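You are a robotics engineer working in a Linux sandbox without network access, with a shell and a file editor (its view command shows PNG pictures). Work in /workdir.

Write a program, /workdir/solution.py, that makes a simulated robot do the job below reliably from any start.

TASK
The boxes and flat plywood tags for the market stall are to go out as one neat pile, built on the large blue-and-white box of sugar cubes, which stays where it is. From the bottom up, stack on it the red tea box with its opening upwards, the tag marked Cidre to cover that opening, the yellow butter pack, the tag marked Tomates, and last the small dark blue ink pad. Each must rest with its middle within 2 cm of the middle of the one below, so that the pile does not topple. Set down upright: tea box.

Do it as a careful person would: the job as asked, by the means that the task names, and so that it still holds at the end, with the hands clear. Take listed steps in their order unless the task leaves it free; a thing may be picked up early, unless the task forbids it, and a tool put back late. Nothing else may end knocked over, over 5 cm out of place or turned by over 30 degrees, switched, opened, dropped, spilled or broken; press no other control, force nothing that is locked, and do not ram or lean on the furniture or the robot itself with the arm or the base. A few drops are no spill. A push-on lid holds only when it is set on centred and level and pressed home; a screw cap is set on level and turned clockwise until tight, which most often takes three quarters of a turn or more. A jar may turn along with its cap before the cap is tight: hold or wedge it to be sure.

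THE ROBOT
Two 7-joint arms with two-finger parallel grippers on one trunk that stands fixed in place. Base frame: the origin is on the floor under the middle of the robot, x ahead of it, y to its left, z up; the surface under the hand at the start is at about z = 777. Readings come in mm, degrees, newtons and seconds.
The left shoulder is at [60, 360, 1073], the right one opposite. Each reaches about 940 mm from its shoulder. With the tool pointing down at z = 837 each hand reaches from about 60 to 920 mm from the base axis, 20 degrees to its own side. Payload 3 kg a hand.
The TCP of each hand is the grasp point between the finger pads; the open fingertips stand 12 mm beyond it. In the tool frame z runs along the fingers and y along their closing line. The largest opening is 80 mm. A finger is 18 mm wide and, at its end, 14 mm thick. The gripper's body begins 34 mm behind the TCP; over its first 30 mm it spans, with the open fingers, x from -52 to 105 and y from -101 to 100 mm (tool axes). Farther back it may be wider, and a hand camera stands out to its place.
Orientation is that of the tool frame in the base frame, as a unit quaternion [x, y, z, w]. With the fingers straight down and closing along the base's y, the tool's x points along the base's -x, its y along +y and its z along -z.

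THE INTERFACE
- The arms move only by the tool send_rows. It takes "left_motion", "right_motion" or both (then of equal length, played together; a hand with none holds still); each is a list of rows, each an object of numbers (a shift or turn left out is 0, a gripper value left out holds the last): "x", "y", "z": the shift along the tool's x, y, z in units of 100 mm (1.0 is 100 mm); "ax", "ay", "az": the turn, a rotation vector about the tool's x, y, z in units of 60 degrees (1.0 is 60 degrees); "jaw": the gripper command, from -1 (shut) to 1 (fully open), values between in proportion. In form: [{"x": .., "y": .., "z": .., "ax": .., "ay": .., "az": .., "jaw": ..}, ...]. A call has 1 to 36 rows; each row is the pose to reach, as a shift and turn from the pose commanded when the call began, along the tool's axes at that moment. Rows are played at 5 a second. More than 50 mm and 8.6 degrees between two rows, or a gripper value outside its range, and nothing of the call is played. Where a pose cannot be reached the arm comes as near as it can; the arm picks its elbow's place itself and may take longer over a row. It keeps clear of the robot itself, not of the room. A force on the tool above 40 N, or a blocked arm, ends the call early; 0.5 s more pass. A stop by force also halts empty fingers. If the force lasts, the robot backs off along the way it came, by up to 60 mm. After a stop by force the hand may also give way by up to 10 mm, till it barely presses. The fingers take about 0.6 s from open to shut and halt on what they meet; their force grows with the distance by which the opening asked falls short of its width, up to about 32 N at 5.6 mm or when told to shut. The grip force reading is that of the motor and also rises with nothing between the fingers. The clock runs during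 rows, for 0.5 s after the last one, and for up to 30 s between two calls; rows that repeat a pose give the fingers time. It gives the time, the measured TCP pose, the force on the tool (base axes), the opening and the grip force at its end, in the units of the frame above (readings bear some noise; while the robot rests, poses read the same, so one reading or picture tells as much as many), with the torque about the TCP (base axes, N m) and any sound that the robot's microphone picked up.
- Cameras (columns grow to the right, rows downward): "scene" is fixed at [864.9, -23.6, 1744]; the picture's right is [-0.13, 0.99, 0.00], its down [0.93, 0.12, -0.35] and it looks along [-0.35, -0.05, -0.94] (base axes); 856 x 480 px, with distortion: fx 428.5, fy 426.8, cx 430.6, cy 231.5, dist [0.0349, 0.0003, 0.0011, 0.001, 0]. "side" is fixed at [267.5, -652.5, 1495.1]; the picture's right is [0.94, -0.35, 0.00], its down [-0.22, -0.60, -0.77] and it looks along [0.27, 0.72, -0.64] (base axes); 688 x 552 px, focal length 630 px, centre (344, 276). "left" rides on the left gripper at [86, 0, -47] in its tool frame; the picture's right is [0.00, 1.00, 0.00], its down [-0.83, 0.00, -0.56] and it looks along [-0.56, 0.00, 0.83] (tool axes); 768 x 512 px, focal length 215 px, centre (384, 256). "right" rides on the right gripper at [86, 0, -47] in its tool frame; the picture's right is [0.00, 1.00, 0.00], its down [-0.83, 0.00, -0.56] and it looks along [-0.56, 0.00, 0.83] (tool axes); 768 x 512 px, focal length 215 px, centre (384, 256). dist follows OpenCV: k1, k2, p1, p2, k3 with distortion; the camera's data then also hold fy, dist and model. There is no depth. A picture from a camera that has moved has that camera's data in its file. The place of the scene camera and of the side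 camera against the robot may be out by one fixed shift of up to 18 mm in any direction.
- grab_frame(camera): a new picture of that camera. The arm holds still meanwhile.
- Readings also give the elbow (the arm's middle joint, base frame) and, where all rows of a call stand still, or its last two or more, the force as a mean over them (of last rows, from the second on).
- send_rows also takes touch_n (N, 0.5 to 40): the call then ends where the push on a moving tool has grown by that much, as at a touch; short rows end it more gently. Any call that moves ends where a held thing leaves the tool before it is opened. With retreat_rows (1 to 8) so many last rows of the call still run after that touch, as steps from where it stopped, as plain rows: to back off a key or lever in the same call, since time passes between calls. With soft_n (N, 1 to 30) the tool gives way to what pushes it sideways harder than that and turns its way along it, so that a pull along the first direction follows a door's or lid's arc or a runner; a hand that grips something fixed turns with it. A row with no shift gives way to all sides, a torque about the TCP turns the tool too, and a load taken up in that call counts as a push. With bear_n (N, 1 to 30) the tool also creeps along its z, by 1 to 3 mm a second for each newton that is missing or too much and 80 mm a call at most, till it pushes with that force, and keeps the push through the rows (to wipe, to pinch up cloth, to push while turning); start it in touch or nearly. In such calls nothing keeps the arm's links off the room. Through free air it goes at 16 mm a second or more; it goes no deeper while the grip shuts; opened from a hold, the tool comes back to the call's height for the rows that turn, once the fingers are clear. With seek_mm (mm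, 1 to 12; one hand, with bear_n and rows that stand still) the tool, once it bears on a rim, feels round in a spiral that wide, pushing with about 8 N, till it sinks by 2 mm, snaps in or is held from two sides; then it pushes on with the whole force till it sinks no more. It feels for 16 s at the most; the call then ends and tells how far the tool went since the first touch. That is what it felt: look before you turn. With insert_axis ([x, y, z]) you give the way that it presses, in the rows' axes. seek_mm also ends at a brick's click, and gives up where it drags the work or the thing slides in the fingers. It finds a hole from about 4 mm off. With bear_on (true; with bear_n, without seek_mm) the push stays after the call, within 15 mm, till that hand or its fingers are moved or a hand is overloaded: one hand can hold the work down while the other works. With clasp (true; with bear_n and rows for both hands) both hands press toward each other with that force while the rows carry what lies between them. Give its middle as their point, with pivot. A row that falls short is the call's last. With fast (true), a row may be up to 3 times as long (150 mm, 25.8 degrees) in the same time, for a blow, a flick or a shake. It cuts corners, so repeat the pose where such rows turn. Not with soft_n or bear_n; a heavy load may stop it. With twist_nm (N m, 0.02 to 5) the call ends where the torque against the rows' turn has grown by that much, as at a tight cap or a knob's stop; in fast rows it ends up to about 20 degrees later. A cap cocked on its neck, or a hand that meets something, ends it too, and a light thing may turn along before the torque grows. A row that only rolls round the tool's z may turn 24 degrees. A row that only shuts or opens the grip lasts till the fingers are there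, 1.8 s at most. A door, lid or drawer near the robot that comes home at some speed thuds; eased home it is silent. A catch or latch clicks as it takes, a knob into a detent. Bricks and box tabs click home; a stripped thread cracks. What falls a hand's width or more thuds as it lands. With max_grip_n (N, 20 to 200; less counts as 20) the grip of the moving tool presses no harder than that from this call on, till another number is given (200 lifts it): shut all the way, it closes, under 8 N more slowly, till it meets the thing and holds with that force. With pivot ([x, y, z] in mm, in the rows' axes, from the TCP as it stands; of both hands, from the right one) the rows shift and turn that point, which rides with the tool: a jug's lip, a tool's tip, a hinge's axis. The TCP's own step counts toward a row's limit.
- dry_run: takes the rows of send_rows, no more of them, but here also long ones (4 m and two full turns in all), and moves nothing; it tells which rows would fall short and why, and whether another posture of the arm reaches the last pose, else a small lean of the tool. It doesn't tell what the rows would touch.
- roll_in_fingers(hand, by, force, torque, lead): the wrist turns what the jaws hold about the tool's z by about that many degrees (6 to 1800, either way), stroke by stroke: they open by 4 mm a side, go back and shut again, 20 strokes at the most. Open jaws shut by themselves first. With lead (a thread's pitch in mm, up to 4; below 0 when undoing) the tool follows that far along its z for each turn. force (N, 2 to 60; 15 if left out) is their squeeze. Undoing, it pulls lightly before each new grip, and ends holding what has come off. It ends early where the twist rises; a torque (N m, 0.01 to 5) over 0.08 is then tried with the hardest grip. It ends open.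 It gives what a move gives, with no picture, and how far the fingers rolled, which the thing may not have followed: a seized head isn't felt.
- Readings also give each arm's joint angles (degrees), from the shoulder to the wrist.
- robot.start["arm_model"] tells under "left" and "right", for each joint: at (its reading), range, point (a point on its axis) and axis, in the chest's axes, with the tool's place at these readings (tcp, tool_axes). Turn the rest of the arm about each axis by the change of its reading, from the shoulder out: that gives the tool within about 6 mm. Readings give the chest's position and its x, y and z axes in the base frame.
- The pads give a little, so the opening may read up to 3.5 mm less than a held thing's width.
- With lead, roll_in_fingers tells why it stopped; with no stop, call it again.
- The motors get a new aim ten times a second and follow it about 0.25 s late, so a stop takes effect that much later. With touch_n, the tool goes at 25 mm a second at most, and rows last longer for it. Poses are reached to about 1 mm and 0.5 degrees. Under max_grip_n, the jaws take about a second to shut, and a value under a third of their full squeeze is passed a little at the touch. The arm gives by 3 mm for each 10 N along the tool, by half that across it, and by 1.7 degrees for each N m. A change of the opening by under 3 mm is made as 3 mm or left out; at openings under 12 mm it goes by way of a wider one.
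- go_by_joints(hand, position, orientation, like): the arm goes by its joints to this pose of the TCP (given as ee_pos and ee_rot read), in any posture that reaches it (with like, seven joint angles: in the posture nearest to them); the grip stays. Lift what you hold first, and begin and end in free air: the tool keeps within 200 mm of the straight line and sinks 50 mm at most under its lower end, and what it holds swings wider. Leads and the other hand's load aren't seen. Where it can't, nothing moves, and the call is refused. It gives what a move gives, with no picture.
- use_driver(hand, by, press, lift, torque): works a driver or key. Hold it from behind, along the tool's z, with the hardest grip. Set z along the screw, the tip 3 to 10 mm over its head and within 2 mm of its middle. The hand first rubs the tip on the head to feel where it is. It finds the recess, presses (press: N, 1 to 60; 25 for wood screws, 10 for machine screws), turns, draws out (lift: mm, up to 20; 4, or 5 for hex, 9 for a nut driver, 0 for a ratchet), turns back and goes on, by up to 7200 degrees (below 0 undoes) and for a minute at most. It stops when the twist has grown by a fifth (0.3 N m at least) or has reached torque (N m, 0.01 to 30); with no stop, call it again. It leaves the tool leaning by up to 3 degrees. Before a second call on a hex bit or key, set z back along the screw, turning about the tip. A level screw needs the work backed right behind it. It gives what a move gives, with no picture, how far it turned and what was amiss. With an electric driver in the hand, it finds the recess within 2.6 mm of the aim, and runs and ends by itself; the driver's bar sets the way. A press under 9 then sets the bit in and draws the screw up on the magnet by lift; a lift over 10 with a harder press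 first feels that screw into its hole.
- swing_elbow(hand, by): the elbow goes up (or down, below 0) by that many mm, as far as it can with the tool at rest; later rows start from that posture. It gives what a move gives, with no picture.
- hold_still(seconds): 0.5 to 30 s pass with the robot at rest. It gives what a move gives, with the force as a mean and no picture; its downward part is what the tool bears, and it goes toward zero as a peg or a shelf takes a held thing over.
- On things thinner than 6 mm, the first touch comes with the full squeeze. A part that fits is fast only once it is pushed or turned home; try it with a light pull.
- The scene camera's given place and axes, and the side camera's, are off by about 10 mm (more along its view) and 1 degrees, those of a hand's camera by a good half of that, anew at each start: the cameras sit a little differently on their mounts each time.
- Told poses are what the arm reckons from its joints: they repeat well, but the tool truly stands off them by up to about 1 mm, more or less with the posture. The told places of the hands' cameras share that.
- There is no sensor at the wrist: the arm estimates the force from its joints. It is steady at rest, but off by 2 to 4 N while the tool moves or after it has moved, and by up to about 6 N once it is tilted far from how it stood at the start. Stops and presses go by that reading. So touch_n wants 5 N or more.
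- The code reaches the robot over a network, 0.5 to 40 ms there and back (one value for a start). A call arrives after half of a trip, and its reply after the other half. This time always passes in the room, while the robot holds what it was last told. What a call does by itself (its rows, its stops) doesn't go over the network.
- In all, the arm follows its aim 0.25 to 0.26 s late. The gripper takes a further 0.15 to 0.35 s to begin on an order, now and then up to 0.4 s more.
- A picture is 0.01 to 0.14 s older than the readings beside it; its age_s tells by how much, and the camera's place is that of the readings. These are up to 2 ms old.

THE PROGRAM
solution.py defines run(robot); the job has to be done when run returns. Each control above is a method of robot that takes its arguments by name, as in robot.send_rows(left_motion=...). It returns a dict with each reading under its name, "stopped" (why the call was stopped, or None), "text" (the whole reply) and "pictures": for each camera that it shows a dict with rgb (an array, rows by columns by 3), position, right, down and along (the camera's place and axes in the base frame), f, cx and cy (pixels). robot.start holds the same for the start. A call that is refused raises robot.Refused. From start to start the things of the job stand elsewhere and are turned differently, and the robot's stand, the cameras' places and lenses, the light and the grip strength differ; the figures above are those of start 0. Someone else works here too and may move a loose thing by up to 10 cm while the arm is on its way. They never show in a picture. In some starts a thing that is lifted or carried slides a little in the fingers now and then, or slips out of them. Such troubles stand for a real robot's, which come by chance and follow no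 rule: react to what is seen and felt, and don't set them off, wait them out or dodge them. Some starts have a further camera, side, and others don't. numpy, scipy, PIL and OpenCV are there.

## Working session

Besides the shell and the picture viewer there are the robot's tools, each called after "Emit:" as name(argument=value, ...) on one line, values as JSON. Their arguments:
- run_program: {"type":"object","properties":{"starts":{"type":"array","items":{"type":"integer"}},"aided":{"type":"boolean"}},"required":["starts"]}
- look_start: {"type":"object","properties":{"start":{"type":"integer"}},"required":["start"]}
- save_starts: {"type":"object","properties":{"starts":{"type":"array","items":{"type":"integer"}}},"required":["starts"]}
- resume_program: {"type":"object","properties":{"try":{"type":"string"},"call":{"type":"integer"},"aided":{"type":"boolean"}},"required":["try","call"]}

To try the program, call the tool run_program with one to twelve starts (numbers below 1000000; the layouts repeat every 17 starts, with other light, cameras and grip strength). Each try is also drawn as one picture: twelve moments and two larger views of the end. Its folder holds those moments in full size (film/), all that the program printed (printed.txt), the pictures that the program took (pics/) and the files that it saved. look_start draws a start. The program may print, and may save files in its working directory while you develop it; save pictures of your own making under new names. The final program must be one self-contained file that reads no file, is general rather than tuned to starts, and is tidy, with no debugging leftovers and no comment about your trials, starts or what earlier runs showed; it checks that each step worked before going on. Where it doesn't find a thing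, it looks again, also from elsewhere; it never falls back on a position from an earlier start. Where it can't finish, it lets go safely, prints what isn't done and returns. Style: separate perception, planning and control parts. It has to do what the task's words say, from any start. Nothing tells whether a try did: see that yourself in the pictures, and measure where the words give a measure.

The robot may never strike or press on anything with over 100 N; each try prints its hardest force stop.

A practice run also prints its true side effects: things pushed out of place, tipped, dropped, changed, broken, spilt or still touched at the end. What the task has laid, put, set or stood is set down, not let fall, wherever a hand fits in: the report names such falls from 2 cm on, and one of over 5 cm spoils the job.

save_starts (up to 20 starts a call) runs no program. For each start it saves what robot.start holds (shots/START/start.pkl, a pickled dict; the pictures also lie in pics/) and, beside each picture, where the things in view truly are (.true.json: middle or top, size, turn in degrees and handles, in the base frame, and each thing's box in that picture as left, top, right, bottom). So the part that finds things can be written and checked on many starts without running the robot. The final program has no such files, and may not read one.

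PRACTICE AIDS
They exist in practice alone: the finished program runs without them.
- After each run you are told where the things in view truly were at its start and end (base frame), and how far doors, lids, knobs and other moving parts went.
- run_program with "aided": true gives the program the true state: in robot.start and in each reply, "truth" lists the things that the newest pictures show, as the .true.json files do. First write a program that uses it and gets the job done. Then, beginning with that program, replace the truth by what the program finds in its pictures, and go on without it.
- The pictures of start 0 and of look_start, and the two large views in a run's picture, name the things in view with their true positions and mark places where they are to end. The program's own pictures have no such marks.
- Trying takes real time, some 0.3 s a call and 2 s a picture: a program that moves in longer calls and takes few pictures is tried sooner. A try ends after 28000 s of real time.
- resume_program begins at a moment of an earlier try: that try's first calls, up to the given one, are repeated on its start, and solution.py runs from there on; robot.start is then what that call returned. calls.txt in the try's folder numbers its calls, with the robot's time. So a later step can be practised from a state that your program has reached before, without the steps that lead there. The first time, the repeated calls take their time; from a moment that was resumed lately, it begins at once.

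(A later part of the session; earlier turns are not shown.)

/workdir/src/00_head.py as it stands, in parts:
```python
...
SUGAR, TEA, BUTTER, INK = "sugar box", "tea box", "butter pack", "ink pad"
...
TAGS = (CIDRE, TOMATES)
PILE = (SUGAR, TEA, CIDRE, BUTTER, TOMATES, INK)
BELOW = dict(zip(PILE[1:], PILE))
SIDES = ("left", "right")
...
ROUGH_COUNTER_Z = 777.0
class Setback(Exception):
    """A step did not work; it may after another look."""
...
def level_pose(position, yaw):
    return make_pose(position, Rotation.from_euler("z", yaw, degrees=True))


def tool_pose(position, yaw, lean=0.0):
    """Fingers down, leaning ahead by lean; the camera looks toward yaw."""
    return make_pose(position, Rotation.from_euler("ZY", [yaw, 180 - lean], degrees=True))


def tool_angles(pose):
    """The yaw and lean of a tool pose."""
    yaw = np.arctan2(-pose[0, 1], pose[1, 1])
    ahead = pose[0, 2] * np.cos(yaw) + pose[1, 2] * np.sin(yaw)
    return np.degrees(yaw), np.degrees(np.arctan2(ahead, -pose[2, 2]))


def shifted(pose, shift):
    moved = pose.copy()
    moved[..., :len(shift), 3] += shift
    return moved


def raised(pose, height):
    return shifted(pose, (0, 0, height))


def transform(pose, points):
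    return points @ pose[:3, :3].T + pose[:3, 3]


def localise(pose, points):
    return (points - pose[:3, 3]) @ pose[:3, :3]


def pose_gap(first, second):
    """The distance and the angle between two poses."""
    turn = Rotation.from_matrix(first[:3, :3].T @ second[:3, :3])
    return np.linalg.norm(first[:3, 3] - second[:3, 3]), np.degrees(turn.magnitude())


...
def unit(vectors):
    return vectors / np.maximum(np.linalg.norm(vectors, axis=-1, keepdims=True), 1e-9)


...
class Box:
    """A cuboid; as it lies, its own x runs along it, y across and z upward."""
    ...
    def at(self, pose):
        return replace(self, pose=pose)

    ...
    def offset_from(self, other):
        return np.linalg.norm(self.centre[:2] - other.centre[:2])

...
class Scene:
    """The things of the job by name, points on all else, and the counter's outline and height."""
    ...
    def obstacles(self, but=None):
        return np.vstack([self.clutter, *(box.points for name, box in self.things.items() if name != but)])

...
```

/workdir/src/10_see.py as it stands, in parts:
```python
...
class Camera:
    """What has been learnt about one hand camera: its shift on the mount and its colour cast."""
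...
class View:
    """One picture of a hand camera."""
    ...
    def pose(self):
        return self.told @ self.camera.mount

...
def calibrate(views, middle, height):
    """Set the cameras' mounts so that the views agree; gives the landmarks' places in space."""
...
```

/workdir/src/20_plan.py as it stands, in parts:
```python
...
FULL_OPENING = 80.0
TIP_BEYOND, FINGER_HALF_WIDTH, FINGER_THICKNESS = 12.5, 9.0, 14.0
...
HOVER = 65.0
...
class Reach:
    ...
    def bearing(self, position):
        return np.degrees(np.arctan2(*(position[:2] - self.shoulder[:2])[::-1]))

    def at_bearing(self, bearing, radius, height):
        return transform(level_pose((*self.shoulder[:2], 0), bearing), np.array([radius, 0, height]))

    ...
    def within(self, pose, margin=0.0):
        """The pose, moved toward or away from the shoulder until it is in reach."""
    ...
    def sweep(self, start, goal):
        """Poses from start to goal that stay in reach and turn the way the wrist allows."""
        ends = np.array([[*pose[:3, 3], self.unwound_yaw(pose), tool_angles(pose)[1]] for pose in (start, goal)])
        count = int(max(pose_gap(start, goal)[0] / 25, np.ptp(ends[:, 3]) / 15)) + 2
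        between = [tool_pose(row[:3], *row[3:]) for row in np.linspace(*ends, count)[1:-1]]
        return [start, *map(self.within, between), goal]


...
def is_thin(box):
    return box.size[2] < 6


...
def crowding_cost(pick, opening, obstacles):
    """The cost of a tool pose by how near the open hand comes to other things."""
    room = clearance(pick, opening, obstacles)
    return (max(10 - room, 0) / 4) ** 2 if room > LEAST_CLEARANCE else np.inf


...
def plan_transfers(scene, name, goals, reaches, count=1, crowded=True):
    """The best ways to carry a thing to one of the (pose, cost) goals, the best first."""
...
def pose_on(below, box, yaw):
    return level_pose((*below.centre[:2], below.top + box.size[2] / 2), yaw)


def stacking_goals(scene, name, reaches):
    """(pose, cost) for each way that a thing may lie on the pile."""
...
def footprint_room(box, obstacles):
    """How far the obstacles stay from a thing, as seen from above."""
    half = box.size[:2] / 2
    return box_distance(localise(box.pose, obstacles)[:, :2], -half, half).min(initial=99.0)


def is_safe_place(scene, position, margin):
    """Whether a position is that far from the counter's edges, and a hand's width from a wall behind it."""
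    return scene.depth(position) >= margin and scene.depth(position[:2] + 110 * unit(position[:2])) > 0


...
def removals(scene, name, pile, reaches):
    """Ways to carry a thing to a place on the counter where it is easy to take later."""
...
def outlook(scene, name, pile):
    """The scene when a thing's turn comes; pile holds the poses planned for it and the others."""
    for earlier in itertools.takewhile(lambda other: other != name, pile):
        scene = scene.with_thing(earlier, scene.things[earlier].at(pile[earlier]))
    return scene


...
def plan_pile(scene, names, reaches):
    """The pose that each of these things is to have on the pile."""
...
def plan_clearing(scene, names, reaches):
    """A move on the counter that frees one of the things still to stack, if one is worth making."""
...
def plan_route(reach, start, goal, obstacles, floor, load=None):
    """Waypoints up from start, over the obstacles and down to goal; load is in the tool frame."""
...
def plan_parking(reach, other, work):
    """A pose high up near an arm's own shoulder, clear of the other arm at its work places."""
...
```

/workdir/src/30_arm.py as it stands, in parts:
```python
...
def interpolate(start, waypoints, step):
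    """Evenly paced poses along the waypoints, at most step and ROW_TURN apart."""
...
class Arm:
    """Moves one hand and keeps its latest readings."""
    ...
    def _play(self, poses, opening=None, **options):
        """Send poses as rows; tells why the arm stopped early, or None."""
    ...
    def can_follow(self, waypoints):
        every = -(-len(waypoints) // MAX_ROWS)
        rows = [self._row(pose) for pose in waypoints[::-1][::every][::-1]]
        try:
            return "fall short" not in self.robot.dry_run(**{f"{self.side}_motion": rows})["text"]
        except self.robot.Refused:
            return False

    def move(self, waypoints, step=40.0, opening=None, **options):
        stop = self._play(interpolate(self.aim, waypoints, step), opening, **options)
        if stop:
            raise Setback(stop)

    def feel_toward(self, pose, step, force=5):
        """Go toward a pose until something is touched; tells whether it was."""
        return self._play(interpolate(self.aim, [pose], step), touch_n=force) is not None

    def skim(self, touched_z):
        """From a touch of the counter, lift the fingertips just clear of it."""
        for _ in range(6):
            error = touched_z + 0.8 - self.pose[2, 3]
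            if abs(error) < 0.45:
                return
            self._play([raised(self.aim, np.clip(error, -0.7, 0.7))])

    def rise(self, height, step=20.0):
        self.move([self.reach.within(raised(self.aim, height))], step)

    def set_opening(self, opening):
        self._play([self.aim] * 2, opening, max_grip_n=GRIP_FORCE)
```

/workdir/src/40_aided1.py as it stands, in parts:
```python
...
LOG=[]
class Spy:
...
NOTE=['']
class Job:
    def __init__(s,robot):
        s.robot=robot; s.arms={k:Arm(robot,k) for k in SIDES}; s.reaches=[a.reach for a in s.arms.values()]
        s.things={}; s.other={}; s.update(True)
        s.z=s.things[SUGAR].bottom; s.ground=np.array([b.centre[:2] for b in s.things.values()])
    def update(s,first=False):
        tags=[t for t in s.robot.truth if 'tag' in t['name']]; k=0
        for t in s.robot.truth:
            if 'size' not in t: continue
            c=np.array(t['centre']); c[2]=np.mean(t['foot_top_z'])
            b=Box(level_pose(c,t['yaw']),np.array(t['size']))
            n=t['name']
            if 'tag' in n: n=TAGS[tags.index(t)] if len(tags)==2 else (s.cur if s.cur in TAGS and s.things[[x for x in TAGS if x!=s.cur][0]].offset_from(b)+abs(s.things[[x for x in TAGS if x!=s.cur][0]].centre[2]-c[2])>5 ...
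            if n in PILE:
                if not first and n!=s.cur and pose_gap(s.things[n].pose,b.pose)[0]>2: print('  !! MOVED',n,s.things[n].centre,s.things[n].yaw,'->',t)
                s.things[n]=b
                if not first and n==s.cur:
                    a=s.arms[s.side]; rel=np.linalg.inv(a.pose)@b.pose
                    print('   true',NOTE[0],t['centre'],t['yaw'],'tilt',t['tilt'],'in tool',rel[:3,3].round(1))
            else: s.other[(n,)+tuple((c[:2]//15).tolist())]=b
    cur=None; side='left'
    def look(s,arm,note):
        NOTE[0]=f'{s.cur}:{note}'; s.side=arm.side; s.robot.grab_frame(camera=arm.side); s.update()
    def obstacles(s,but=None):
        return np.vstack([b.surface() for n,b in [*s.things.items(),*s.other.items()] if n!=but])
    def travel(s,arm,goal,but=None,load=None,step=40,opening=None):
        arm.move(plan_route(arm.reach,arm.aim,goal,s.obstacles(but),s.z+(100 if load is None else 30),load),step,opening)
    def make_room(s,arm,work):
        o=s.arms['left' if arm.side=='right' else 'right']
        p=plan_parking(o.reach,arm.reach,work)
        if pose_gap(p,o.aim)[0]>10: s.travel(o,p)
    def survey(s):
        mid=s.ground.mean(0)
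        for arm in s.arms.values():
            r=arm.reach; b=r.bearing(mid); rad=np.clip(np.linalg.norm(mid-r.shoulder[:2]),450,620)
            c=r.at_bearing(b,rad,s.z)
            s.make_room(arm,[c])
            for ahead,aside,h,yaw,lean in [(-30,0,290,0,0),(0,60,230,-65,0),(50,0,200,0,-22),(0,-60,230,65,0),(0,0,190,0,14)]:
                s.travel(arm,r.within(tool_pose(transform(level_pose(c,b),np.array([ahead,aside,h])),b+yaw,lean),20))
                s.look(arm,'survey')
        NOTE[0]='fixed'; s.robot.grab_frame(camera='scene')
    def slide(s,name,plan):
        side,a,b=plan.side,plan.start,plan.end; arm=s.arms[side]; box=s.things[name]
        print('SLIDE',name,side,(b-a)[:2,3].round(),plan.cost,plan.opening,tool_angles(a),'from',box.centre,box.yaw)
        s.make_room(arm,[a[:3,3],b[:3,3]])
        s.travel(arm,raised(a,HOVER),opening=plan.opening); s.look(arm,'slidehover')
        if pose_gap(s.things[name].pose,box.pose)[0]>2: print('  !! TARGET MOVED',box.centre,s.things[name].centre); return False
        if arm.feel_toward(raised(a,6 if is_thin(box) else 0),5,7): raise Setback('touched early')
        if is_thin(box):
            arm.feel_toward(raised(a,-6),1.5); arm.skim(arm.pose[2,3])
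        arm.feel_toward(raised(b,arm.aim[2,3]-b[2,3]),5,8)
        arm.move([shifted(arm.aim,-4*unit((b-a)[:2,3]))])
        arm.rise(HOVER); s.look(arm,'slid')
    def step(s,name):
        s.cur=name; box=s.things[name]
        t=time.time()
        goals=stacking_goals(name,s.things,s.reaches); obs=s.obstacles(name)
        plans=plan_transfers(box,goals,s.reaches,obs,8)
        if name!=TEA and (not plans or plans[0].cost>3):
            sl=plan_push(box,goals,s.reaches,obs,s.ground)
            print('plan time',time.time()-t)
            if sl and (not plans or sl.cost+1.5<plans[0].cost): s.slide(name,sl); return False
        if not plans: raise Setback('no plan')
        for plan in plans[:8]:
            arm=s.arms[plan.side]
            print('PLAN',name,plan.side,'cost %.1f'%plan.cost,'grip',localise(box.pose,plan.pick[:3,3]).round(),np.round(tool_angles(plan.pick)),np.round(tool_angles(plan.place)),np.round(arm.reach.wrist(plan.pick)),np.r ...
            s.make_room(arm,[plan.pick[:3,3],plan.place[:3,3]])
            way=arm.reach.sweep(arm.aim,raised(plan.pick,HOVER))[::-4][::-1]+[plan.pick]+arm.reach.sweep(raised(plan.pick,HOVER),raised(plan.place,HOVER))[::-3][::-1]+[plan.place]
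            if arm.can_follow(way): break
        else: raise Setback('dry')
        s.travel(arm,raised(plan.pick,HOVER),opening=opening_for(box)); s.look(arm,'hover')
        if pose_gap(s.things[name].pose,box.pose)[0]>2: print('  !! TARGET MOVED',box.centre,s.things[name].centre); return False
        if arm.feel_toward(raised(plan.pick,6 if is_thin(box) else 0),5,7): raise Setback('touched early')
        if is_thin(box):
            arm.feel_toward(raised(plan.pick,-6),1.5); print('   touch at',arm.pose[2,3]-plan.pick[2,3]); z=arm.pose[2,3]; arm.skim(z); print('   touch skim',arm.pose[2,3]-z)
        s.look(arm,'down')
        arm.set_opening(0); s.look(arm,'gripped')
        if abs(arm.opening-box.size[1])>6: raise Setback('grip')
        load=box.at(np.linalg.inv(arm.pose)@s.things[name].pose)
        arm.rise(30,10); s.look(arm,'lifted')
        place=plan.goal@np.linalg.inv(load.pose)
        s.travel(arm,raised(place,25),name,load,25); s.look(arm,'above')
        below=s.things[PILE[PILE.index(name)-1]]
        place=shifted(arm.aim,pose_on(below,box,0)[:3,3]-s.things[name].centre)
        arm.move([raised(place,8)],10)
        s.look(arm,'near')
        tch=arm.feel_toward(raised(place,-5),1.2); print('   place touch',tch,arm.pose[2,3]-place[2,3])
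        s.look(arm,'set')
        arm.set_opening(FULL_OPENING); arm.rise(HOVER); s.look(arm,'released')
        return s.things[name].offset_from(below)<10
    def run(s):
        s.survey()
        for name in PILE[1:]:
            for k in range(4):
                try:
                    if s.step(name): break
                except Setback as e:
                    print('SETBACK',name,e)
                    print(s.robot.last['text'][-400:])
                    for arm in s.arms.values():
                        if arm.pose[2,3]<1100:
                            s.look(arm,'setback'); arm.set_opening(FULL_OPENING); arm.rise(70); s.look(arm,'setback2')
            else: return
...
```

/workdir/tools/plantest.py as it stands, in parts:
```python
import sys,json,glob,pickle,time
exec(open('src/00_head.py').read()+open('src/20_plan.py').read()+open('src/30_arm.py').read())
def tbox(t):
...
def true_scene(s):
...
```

```bash
cd /workdir && cat > /tmp/t.py <<'EOF'
import sys; sys.path.insert(0,'tools')
from plantest import *
sc,re=true_scene(3); names=list(PILE[1:]); pile=plan_pile(sc,names,re); n=INK
sc=outlook(sc,n,pile); b=sc.things[n]; pile={n:pile[n]}
print(len(list(removals(sc,n,pile,re))))
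g=shifted(b.pose,(250,-50))
print(is_safe_place(sc,g[:3,3],45),footprint_room(b.at(g),sc.obstacles(n)),len(plan_transfers(sc,n,[(g,0.)],re)),len(plan_transfers(sc,n,[(b.pose,0.)],re)))
now=sc.obstacles(n);mg=tool_pose((0, 0, TIP_BEYOND - b.size[2] / 2), 0)
for x in np.arange(400,-50,-25):
    print(''.join(('.' if not is_safe_place(sc,(g:=shifted(b.pose,(x,y)))[:3,3],45) else 'x' if footprint_room(b.at(g),now)<10 else 'c' if not np.isfinite(crowding_cost(g@mg,80,now)) else 'O' if plan_transfers(sc,n,[(g,0.)],re) else '?') for y in np.arange(400,-200,-25)))
EOF
python3 /tmp/t.py
```

```text
0
False 79.45988622639253 0 1
........................
........................
........................
.....xxx??..............
..xxxxxxx???............
.xxxxxxxc???c...........
..xxxxxccxxxccc.........
...cxxccxxxxxxccc.......
...??ccxxxxxxxxxccc.....
....?ccxxxxxxxxxxxc.....
....?cxxxxxxxxxxxxc.....
.....cxxxxxxxxxxxx......
.....Oxxxxxxxxxxxx......
......xxxxxxxxxxx.......
........xxxxxxxxx.......
.............xxxc.......
........................
........................
```

```bash
cd /workdir && python3 - <<'EOF'
a=open('src/30_arm.py').read()
a=a.replace('''        return self._play(interpolate(self.aim, [pose], step), touch_n=force) is not None
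''','''        stop = self._play(interpolate(self.aim, [pose], step), touch_n=force)
        if stop and "as was asked" not in stop:
            raise Setback(stop)
        return stop is not None
''')
open('src/30_arm.py','w').write(a)
s=open('src/40_aided1.py').read()
i=s.index('class Job:')
open('src/35_spy.py','w').write(s[:i]+'''
def save_log(robot):
    st=dict(robot.start); st['pictures']={c:{**p,'rgb':cv2.imencode('.png',p['rgb'])[1]} for c,p in st['pictures'].items()}
    pickle.dump(st,open('start.pkl','wb'))
    for i in range(0,len(LOG),20): pickle.dump(LOG[i:i+20],open(f'log{i//20}.pkl','wb'))
    print('\\n'*3+' '*2500)
''')
open('src/40_aided2.py','w').write('''
class Job:
    cur=None; side='left'
    def __init__(s,robot):
        s.robot=robot; s.arms={k:Arm(robot,k) for k in SIDES}; s.reaches=[a.reach for a in s.arms.values()]
        s.cams={k:Camera(np.eye(4),np.ones(3)) for k in SIDES}
        s.things={}; s.other={}; s.update(True); s.z=s.things[SUGAR].bottom; s.outline=None
    def update(s,first=False):
        tags=[t for t in s.robot.truth if 'tag' in t['name']]
        for t in s.robot.truth:
            if 'size' not in t: continue
            c=np.array(t['centre']); c[2]=np.mean(t['foot_top_z'])
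            b=Box(level_pose(c,t['yaw']),np.array(t['size'])); n=t['name']
            if 'tag' in n:
                if len(tags)==2: n=TAGS[tags.index(t)]
                elif not all(x in s.things for x in TAGS): continue
                else:
                    still=[x for x in TAGS if np.linalg.norm(s.things[x].centre-c)<4]
                    n=still[0] if still else s.cur if s.cur in TAGS else min(TAGS,key=lambda x:np.linalg.norm(s.things[x].centre-c))
            if n in PILE:
                if n in s.things and n!=s.cur and pose_gap(s.things[n].pose,b.pose)[0]>2: print('  !! MOVED',NOTE[0],n,s.things[n].centre,round(s.things[n].yaw),'->',t['centre'],t['yaw'],t['tilt'])
                s.things[n]=b
                if n==s.cur:
                    a=s.arms[s.side]; rel=np.linalg.inv(a.pose)@b.pose
                    print('   true',NOTE[0],t['centre'],t['yaw'],'tilt',t['tilt'],'in tool',rel[:3,3].round(1))
            elif any(k in n for k in('peg','stamp','ashtray')): s.other[(n,)+tuple((c[:2]//15).tolist())]=Box(b.pose,b.size+[0,14*('peg' in n),0])
    @property
    def scene(s): return Scene(dict(s.things),np.vstack([np.empty((0,3))]+[b.points for b in s.other.values()]),s.outline,s.z)
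    def look(s,arm,note):
        NOTE[0]=f'{s.cur}:{note}'; s.side=arm.side; p=s.robot.grab_frame(camera=arm.side)['pictures'][arm.side]; s.update()
        return View(p,s.cams[arm.side],arm.pose,arm.opening)
    def travel(s,arm,goal,but=None,load=None,step=40,opening=None):
        arm.move(plan_route(arm.reach,arm.aim,goal,s.scene.obstacles(but),s.z+(100 if load is None else 30),load),step,opening)
    def make_room(s,arm,work):
        o=s.arms['left' if arm.side=='right' else 'right']
        p=plan_parking(o.reach,arm.reach,work)
        if pose_gap(p,o.aim)[0]>10: s.travel(o,p)
    def survey(s):
        mid=np.mean([b.centre for b in s.things.values()],0); views=[]
        for arm in s.arms.values():
            r=arm.reach; b=r.bearing(mid); rad=np.clip(np.linalg.norm((mid-r.shoulder)[:2]),450,620)
            c=r.at_bearing(b,rad,s.z)
            s.make_room(arm,[c])
            for ahead,aside,h,yaw,lean in [(-30,0,290,0,0),(0,60,230,-65,0),(50,0,200,0,-22),(0,-60,230,65,0),(0,0,190,0,14)]:
                s.travel(arm,r.within(tool_pose(transform(level_pose(c,b),np.array([ahead,aside,h])),b+yaw,lean),20))
                views.append(s.look(arm,'survey'))
        P=calibrate(views,mid,ROUGH_COUNTER_Z); P=P[abs(P[:,2]-s.z-1)<4]; P=P[cKDTree(P).query(P,2)[0][:,1]<4]
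        s.outline=cv2.convexHull(np.float32(np.vstack([P,*[b.centre for b in s.things.values()]])[:,:2]))[:,0]
    def approach(s,name,moves):
        box=s.things[name]
        for m in moves:
            arm=s.arms[m.side]
            print('PLAN',name,'PUSH' if m.pushing else '',m.side,'cost %.1f'%m.cost,'grip',localise(box.pose,m.start[:3,3]).round(),np.round(tool_angles(m.start)),np.round(tool_angles(m.end)),'by',(m.goal-box.pose)[:3,3].round(),m.opening)
            s.make_room(arm,[m.start[:3,3],m.end[:3,3]])
            way=arm.reach.sweep(arm.aim,raised(m.start,HOVER))[::-4][::-1]+[m.start]+arm.reach.sweep(raised(m.start,HOVER),raised(m.end,HOVER))[::-3][::-1]+[m.end]
            if arm.can_follow(way): break
        else: raise Setback('dry')
        s.travel(arm,raised(m.start,HOVER),opening=m.opening)
        if abs(arm.opening-m.opening)>3: arm.set_opening(m.opening)
        s.look(arm,'hover')
        if pose_gap(s.things[name].pose,box.pose)[0]>2: print('  !! TARGET MOVED',name,box.centre,box.yaw,s.things[name].centre,s.things[name].yaw); return None,None
        if arm.feel_toward(raised(m.start,6 if is_thin(box) else 0),5,7): raise Setback('touched early')
        if is_thin(box):
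            arm.feel_toward(raised(m.start,-6),1.5); z=arm.pose[2,3]; arm.skim(z+.4*m.pushing); print('   touch at',z-m.start[2,3],'skim',arm.pose[2,3]-z)
        s.look(arm,'down')
        if pose_gap(s.things[name].pose,box.pose)[0]>2: print('  !! TARGET MOVED late',name,box.centre,s.things[name].centre)
        return arm,m
    def do(s,moves,stack):
        name=s.cur=moves[0].name; box=s.things[name]
        arm,m=s.approach(name,moves)
        if not arm: return False
        if m.pushing:
            print('   push touched',arm.feel_toward(raised(m.end,arm.aim[2,3]-m.end[2,3]),5,8))
            arm.move([shifted(arm.aim,(*(-3*unit((m.end-m.start)[:2,3])),3))])
            arm.rise(HOVER); s.look(arm,'slid'); print('   PUSHED',(s.things[name].pose-m.goal)[:2,3].round(),s.things[name].yaw-box.yaw); return False
        arm.set_opening(0)
        if abs(arm.opening-box.size[1])>6: raise Setback('grip')
        arm.rise(30,10); s.look(arm,'lifted')
        load=box.at(np.linalg.inv(arm.pose)@s.things[name].pose)
        place=m.goal@np.linalg.inv(load.pose)
        s.travel(arm,raised(place,30),name,load,25); s.look(arm,'above')
        goal=pose_on(s.things[BELOW[name]],box,0) if stack else m.goal
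        place=shifted(arm.aim,goal[:3,3]-s.things[name].centre)
        arm.move([raised(place,arm.aim[2,3]-place[2,3])],10)
        if not arm.feel_toward(raised(place,6),4): arm.feel_toward(raised(place,-5),1.2)
        print('   place touch',arm.pose[2,3]-place[2,3])
        s.look(arm,'set')
        arm.set_opening(m.opening); arm.rise(HOVER); s.look(arm,'released')
        print('   PLACED',name,(s.things[name].pose-goal)[:3,3].round())
        return stack and s.things[name].offset_from(s.things[BELOW[name]])<10
    def run(s):
        s.survey(); names=list(PILE[1:])
        for k in range(16):
            if not names: break
            try:
                m=plan_clearing(s.scene,names,s.reaches)
                moves=[m] if m else plan_transfers(s.scene,names[0],stacking_goals(s.scene,names[0],s.reaches),s.reaches,8)
                if not moves: print('NO PLAN',names[0]); return
                if s.do(moves,not m): names.pop(0)
            except Setback as e:
                print('SETBACK',s.cur,e)
                arm=s.arms[s.side]; s.look(arm,'setback'); arm.set_opening(FULL_OPENING); arm.rise(70); s.look(arm,'setback2')
def run(robot):
    try: Job(Spy(robot)).run()
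    finally: save_log(robot)
''')
EOF
cat src/00_head.py src/10_see.py src/20_plan.py src/30_arm.py src/35_spy.py src/40_aided2.py > solution.py; python3 -c "import solution"; df -h . | tail -1; du -sh data runs
```

```text
/dev/vda        252G  1.9G   80G   3% /
121M	data
243M	runs
```

Emit:
run_program(starts=[22,29,20,23], aided=true)

```text
start 22: the program ran to its end; ended at 201 s after 185 calls; force stops 0; side effects: none; picture: runs/007_start22/film.png
truly, at the start (base frame, mm): tea box middle [880.0, -11.0, 823.0], turned -46.0 degrees; sugar box middle [703.0, -43.0, 811.0], turned -15.0 degrees; plywood crate tag middle [464.0, -10.0, 786.0], turned -46.0 degrees; butter pack middle [473.0, -276.0, 804.0], turned -46.0 degrees; plywood crate tag middle [533.0, 32.0, 786.0], turned -46.0 degrees; ink pad middle [466.0, -130.0, 791.0], turned -46.0 degrees; clothes peg jaw middle [706.0, 208.0, 789.0], turned to -0.0 degrees (shut 0.0, open 17.0); clothes peg middle [715.0, 211.0, 789.0], turned -66.0 degrees; clothes peg middle [735.0, 163.0, 789.0], turned 29.0 degrees; clothes peg jaw middle [739.0, 155.0, 789.0], turned to -0.0 degrees (shut 0.0, open 17.0); brown door handle middle [583.0, -660.0, 1056.0], turned to -0.0 degrees (shut 0.0, open 35.0); clothes peg jaw middle [709.0, 269.0, 789.0], turned to -0.0 degrees (shut 0.0, open 17.0); ashtray middle [734.0, -427.0, 828.0], turned -46.0 degrees; clothes peg middle [713.0, 277.0, 789.0], turned -16.0 degrees; clothes peg jaw middle [779.0, 254.0, 789.0], turned to -0.0 degrees (shut 0.0, open 17.0); clothes peg middle [785.0, 261.0, 789.0], turned -36.0 degrees
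truly, at the end (base frame, mm): tea box middle [881.0, -10.0, 823.0], turned -47.0 degrees; sugar box middle [703.0, -43.0, 811.0], turned -15.0 degrees; plywood crate tag middle [437.0, 19.0, 786.0], turned -46.0 degrees; butter pack middle [473.0, -276.0, 804.0], turned -46.0 degrees; plywood crate tag middle [533.0, 32.0, 786.0], turned -46.0 degrees; ink pad middle [466.0, -130.0, 791.0], turned -46.0 degrees; date stamp middle [817.0, -154.0, 820.0], turned -46.0 degrees; clothes peg jaw middle [739.0, 155.0, 789.0], turned to -0.0 degrees (shut 0.0, open 17.0); clothes peg middle [735.0, 163.0, 789.0], turned 29.0 degrees; clothes peg middle [715.0, 211.0, 789.0], turned -66.0 degrees; clothes peg jaw middle [706.0, 208.0, 789.0], turned to -0.0 degrees (shut 0.0, open 17.0); clothes peg jaw middle [779.0, 254.0, 789.0], turned to -0.0 degrees (shut 0.0, open 17.0); clothes peg middle [785.0, 261.0, 789.0], turned -36.0 degrees; brown door handle middle [583.0, -660.0, 1056.0], turned to -0.0 degrees (shut 0.0, open 35.0); clothes peg jaw middle [709.0, 269.0, 789.0], turned to -0.0 degrees (shut 0.0, open 17.0); clothes peg middle [713.0, 277.0, 789.0], turned -16.0 degrees
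truly, parts that move: clothes peg jaw turns from 0 (shut) to 17 (open) degrees: -0 at the start, -0 to -0 on the way, -0 at the end; clothes peg jaw turns from 0 (shut) to 17 (open) degrees: -0 at the start, -0 to -0 on the way, -0 at the end; brown door handle turns from 0 (shut) to 35 (open) degrees: -0 at the start, -0 to -0 on the way, -0 at the end; clothes peg jaw turns from 0 (shut) to 17 (open) degrees: -0 at the start, -0 to -0 on the way, -0 at the end; clothes peg jaw turns from 0 (shut) to 17 (open) degrees: -0 at the start, -0 to -0 on the way, -0 at the end

start 29: the program ran to its end; ended at 143 s after 135 calls; force stops 0; side effects: none; picture: runs/007_start29/film.png
truly, at the start (base frame, mm): tea box middle [574.0, 822.0, 827.0], turned 6.0 degrees; sugar box middle [536.0, 371.0, 815.0], turned -7.0 degrees; plywood crate tag middle [271.0, 221.0, 789.0], turned 6.0 degrees; butter pack middle [574.0, 234.0, 808.0], turned 6.0 degrees; plywood crate tag middle [334.0, 493.0, 789.0], turned 6.0 degrees; ink pad middle [246.0, 299.0, 795.0], turned 6.0 degrees; date stamp middle [660.0, 500.0, 824.0], turned 6.0 degrees; clothes peg jaw middle [370.0, 631.0, 793.0], turned to -0.0 degrees (shut 0.0, open 17.0); clothes peg middle [361.0, 633.0, 793.0], turned 81.0 degrees; clothes peg jaw middle [307.0, 639.0, 793.0], turned to -0.0 degrees (shut 0.0, open 17.0); clothes peg middle [310.0, 648.0, 793.0], turned -14.0 degrees; brown door handle middle [872.0, 53.0, 1060.0], turned to -0.0 degrees (shut 0.0, open 35.0); sink light switch middle [827.0, 279.0, 1129.0], turned to -0.0 degrees (shut 0.0, open 50.0); clothes peg jaw middle [262.0, 680.0, 793.0], turned to -0.0 degrees (shut 0.0, open 17.0); clothes peg jaw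 middle [316.0, 725.0, 793.0], turned to -0.0 degrees (shut 0.0, open 17.0); clothes peg middle [257.0, 687.0, 793.0], turned 36.0 degrees
truly, at the end (base frame, mm): tea box middle [574.0, 822.0, 827.0], turned 6.0 degrees; sugar box middle [536.0, 371.0, 815.0], turned -7.0 degrees; plywood crate tag middle [390.0, 234.0, 789.0], turned 6.0 degrees; butter pack middle [548.0, 558.0, 808.0], turned 6.0 degrees; plywood crate tag middle [334.0, 493.0, 789.0], turned 6.0 degrees; ink pad middle [246.0, 299.0, 795.0], turned 6.0 degrees; clothes peg jaw middle [262.0, 680.0, 793.0], turned to -0.0 degrees (shut 0.0, open 17.0); clothes peg middle [257.0, 687.0, 793.0], turned 36.0 degrees; clothes peg middle [310.0, 648.0, 793.0], turned -14.0 degrees; clothes peg jaw middle [307.0, 639.0, 793.0], turned to -0.0 degrees (shut 0.0, open 17.0); clothes peg jaw middle [316.0, 725.0, 793.0], turned to -0.0 degrees (shut 0.0, open 17.0); clothes peg middle [315.0, 734.0, 793.0], turned 16.0 degrees; clothes peg middle [361.0, 633.0, 793.0], turned 81.0 degrees; clothes peg jaw middle [370.0, 631.0, 793.0], turned to -0.0 degrees (shut 0.0, open 17.0)
truly, parts that move: clothes peg jaw turns from 0 (shut) to 17 (open) degrees: -0 at the start, -0 to -0 on the way, -0 at the end; clothes peg jaw turns from 0 (shut) to 17 (open) degrees: -0 at the start, -0 to -0 on the way, -0 at the end; brown door handle turns from 0 (shut) to 35 (open) degrees: -0 at the start, -0 to -0 on the way, -0 at the end; sink light switch turns from 0 (shut) to 50 (open) degrees: -0 at the start, -0 to -0 on the way, -0 at the end; clothes peg jaw turns from 0 (shut) to 17 (open) degrees: -0 at the start, -0 to -0 on the way, -0 at the end; clothes peg jaw turns from 0 (shut) to 17 (open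) degrees: -0 at the start, -0 to -0 on the way, -0 at the end; clothes peg jaw turns from 0 (shut) to 17 (open) degrees: -0 at the start, -0 to -0 on the way, -0 at the end

start 20: the program crashed; ended at 61 s after 36 calls; force stops 0; side effects: none; picture: runs/007_start20/film.png
truly, at the start (base frame, mm): tea box middle [801.0, -101.0, 810.0], turned -47.0 degrees; sugar box middle [499.0, -184.0, 798.0], turned 68.0 degrees; plywood crate tag middle [437.0, -42.0, 772.0], turned -47.0 degrees; butter pack middle [636.0, -397.0, 791.0], turned -47.0 degrees; plywood crate tag middle [583.0, -22.0, 772.0], turned -47.0 degrees; ink pad middle [382.0, -298.0, 778.0], turned -47.0 degrees; clothes peg jaw middle [668.0, 29.0, 776.0], turned to -0.0 degrees (shut 0.0, open 17.0); clothes peg middle [677.0, 32.0, 776.0], turned -67.0 degrees; clothes peg jaw middle [672.0, 90.0, 776.0], turned to -0.0 degrees (shut 0.0, open 17.0); clothes peg middle [675.0, 98.0, 776.0], turned -17.0 degrees; clothes peg middle [697.0, -16.0, 776.0], turned 28.0 degrees; clothes peg jaw middle [700.0, -24.0, 776.0], turned to -0.0 degrees (shut 0.0, open 17.0); clothes peg jaw middle [741.0, 75.0, 776.0], turned to -0.0 degrees (shut 0.0, open 17.0); clothes peg middle [747.0, 81.0, 776.0], turned -37.0 degrees; sink light switch middle [718.0, -587.0, 1112.0], turned to -0.0 degrees (shut 0.0, open 50.0); brown door handle middle [567.0, -761.0, 1043.0], turned to -0.0 degrees (shut 0.0, open 35.0)
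truly, at the end (base frame, mm): tea box middle [801.0, -101.0, 810.0], turned -47.0 degrees; sugar box middle [499.0, -184.0, 798.0], turned 68.0 degrees; plywood crate tag middle [437.0, -42.0, 772.0], turned -47.0 degrees; butter pack middle [636.0, -397.0, 791.0], turned -47.0 degrees; plywood crate tag middle [583.0, -22.0, 772.0], turned -47.0 degrees; ink pad middle [451.0, -372.0, 778.0], turned -47.0 degrees; date stamp middle [775.0, -334.0, 807.0], turned -47.0 degrees; ashtray middle [720.0, -530.0, 815.0], turned -47.0 degrees; sink light switch middle [718.0, -587.0, 1112.0], turned to -0.0 degrees (shut 0.0, open 50.0); brown door handle middle [567.0, -761.0, 1043.0], turned to -0.0 degrees (shut 0.0, open 35.0); clothes peg jaw middle [700.0, -24.0, 776.0], turned to -0.0 degrees (shut 0.0, open 17.0); clothes peg middle [697.0, -16.0, 776.0], turned 28.0 degrees; clothes peg jaw middle [668.0, 29.0, 776.0], turned to -0.0 degrees (shut 0.0, open 17.0)
truly, parts that move: clothes peg jaw turns from 0 (shut) to 17 (open) degrees: -0 at the start, -0 to -0 on the way, -0 at the end; clothes peg jaw turns from 0 (shut) to 17 (open) degrees: -0 at the start, -0 to -0 on the way, -0 at the end; clothes peg jaw turns from 0 (shut) to 17 (open) degrees: -0 at the start, -0 to -0 on the way, -0 at the end; clothes peg jaw turns from 0 (shut) to 17 (open) degrees: -0 at the start, -0 to -0 on the way, -0 at the end; sink light switch turns from 0 (shut) to 50 (open) degrees: -0 at the start, -0 to -0 on the way, -0 at the end; brown door handle turns from 0 (shut) to 35 (open) degrees: -0 at the start, -0 to -0 on the way, -0 at the end; brown door turns from 0 (shut) to 92 (open) degrees: 0 at the start, 0 to 0 on the way, 0 at the end
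                                                                                                                                                                                                                                                                     
Traceback (most recent call last):
  File "solution.py", line 923, in run
    if s.do(moves,not m): names.pop(0)
       ~~~~^^^^^^^^^^^^^
  File "solution.py", line 894, in do
    arm,m=s.approach(name,moves)
          ~~~~~~~~~~^^^^^^^^^^^^
  File "solution.py", line 878, in approach
    s.make_room(arm,[m.start[:3,3],m.end[:3,3]])
    ~~~~~~~~~~~^^^^^^^^^^^^^^^^^^^^^^^^^^^^^^^^^
  File "solution.py", line 861, in make_room
    if pose_gap(p,o.aim)[0]>10: s.travel(o,p)
                                ~~~~~~~~^^^^^
  File "solution.py", line 857, in travel
    arm.move(plan_route(arm.reach,arm.aim,goal,s.scene.obstacles(but),s.z+(100 if load is None else 30),load),step,opening)
    ~~~~~~~~^^^^^^^^^^^^^^^^^^^^^^^^^^^^^^^^^^^^^^^^^^^^^^^^^^^^^^^^^^^^^^^^^^^^^^^^^^^^^^^^^^^^^^^^^^^^^^^^^^^^^^^^^^^^^^^
  File "solution.py", line 772, in move
    stop = self._play(interpolate(self.aim, waypoints, step), opening, **options)
  File "solution.py", line 757, in _play
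    raise Setback(f"the {self.side} hand fell short by {distance:.0f} mm")
<run_path>.Setback: the right hand fell short by 68 mm

During handling of the above exception, another exception occurred:

Traceback (most recent call last):
  File "solution.py", line 928, in run
    try: Job(Spy(robot)).run()
         ~~~~~~~~~~~~~~~~~~~^^
  File "solution.py", line 926, in run
    arm=s.arms[s.side]; s.look(arm,'setback'); arm.set_opening(FULL_OPENING); arm.rise(70); s.look(arm,'setback2')
                                                                              ~~~~~~~~^^^^
  File "solution.py", line 792, in rise
    self.move([self.reach.within(raised(self.aim, height))], step)
    ~~~~~~~~~^^^^^^^^^^^^^^^^^^^^^^^^^^^^^^^^^^^^^^^^^^^^^^^^^^^^^
  File "solution.py", line 772, in move
    stop = self._play(interpolate(self.aim, waypoints, step), opening, **options)
  File "solution.py", line 757, in _play
    raise Setback(f"the {self.side} hand fell short by {distance:.0f} mm")
<run_path>.Setback: the left hand fell short by 69 mm

start 23: the program ran to its end; ended at 196 s after 152 calls; force stops 0; side effects: none; picture: runs/007_start23/film.png
truly, at the start (base frame, mm): tea box middle [740.0, 121.0, 810.0], turned -42.0 degrees; sugar box middle [789.0, -92.0, 798.0], turned -130.0 degrees; plywood crate tag middle [570.0, -2.0, 773.0], turned -42.0 degrees; butter pack middle [664.0, -156.0, 791.0], turned -42.0 degrees; plywood crate tag middle [627.0, 77.0, 773.0], turned -42.0 degrees; ink pad middle [534.0, -58.0, 778.0], turned -42.0 degrees; brown door handle middle [746.0, -592.0, 1043.0], turned to -0.0 degrees (shut 0.0, open 35.0); clothes peg jaw middle [787.0, 303.0, 776.0], turned to -0.0 degrees (shut 0.0, open 17.0); clothes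 peg middle [818.0, 261.0, 776.0], turned 33.0 degrees; clothes peg jaw middle [823.0, 253.0, 776.0], turned to -0.0 degrees (shut 0.0, open 17.0); clothes peg middle [795.0, 306.0, 776.0], turned -62.0 degrees; clothes peg jaw middle [786.0, 364.0, 776.0], turned to -0.0 degrees (shut 0.0, open 17.0); clothes peg middle [789.0, 372.0, 776.0], turned -12.0 degrees; clothes peg jaw middle [856.0, 354.0, 776.0], turned to -0.0 degrees (shut 0.0, open 17.0); ashtray middle [880.0, -349.0, 815.0], turned -42.0 degrees; clothes peg middle [861.0, 361.0, 776.0], turned -32.0 degrees
truly, at the end (base frame, mm): tea box middle [789.0, -92.0, 864.0], turned 5.0 degrees; sugar box middle [789.0, -92.0, 798.0], turned -130.0 degrees; plywood crate tag middle [789.0, -92.0, 904.0], turned 5.0 degrees; butter pack middle [788.0, -92.0, 926.0], turned 5.0 degrees; plywood crate tag middle [788.0, -92.0, 947.0], turned 5.0 degrees; ink pad middle [788.0, -92.0, 956.0], turned 5.0 degrees; date stamp middle [922.0, -50.0, 807.0], turned -42.0 degrees; ashtray middle [880.0, -349.0, 815.0], turned -42.0 degrees; clothes peg jaw middle [823.0, 253.0, 776.0], turned to -0.0 degrees (shut 0.0, open 17.0); clothes peg middle [818.0, 261.0, 776.0], turned 33.0 degrees
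truly, parts that move: brown door handle turns from 0 (shut) to 35 (open) degrees: -0 at the start, -0 to -0 on the way, -0 at the end; clothes peg jaw turns from 0 (shut) to 17 (open) degrees: -0 at the start, -0 to -0 on the way, -0 at the end; clothes peg jaw turns from 0 (shut) to 17 (open) degrees: -0 at the start, -0 to -0 on the way, -0 at the end; clothes peg jaw turns from 0 (shut) to 17 (open) degrees: -0 at the start, -0 to -0 on the way, -0 at the end; clothes peg jaw turns from 0 (shut) to 17 (open) degrees: -0 at the start, -0 to -0 on the way, -0 at the end; clothes peg jaw turns from 0 (shut) to 17 (open) degrees: -0 at the start, -0 to -0 on the way, -0 at the end; brown door turns from 0 (shut) to 92 (open) degrees: 0 at the start, 0 to 0 on the way, 0 at the end
```

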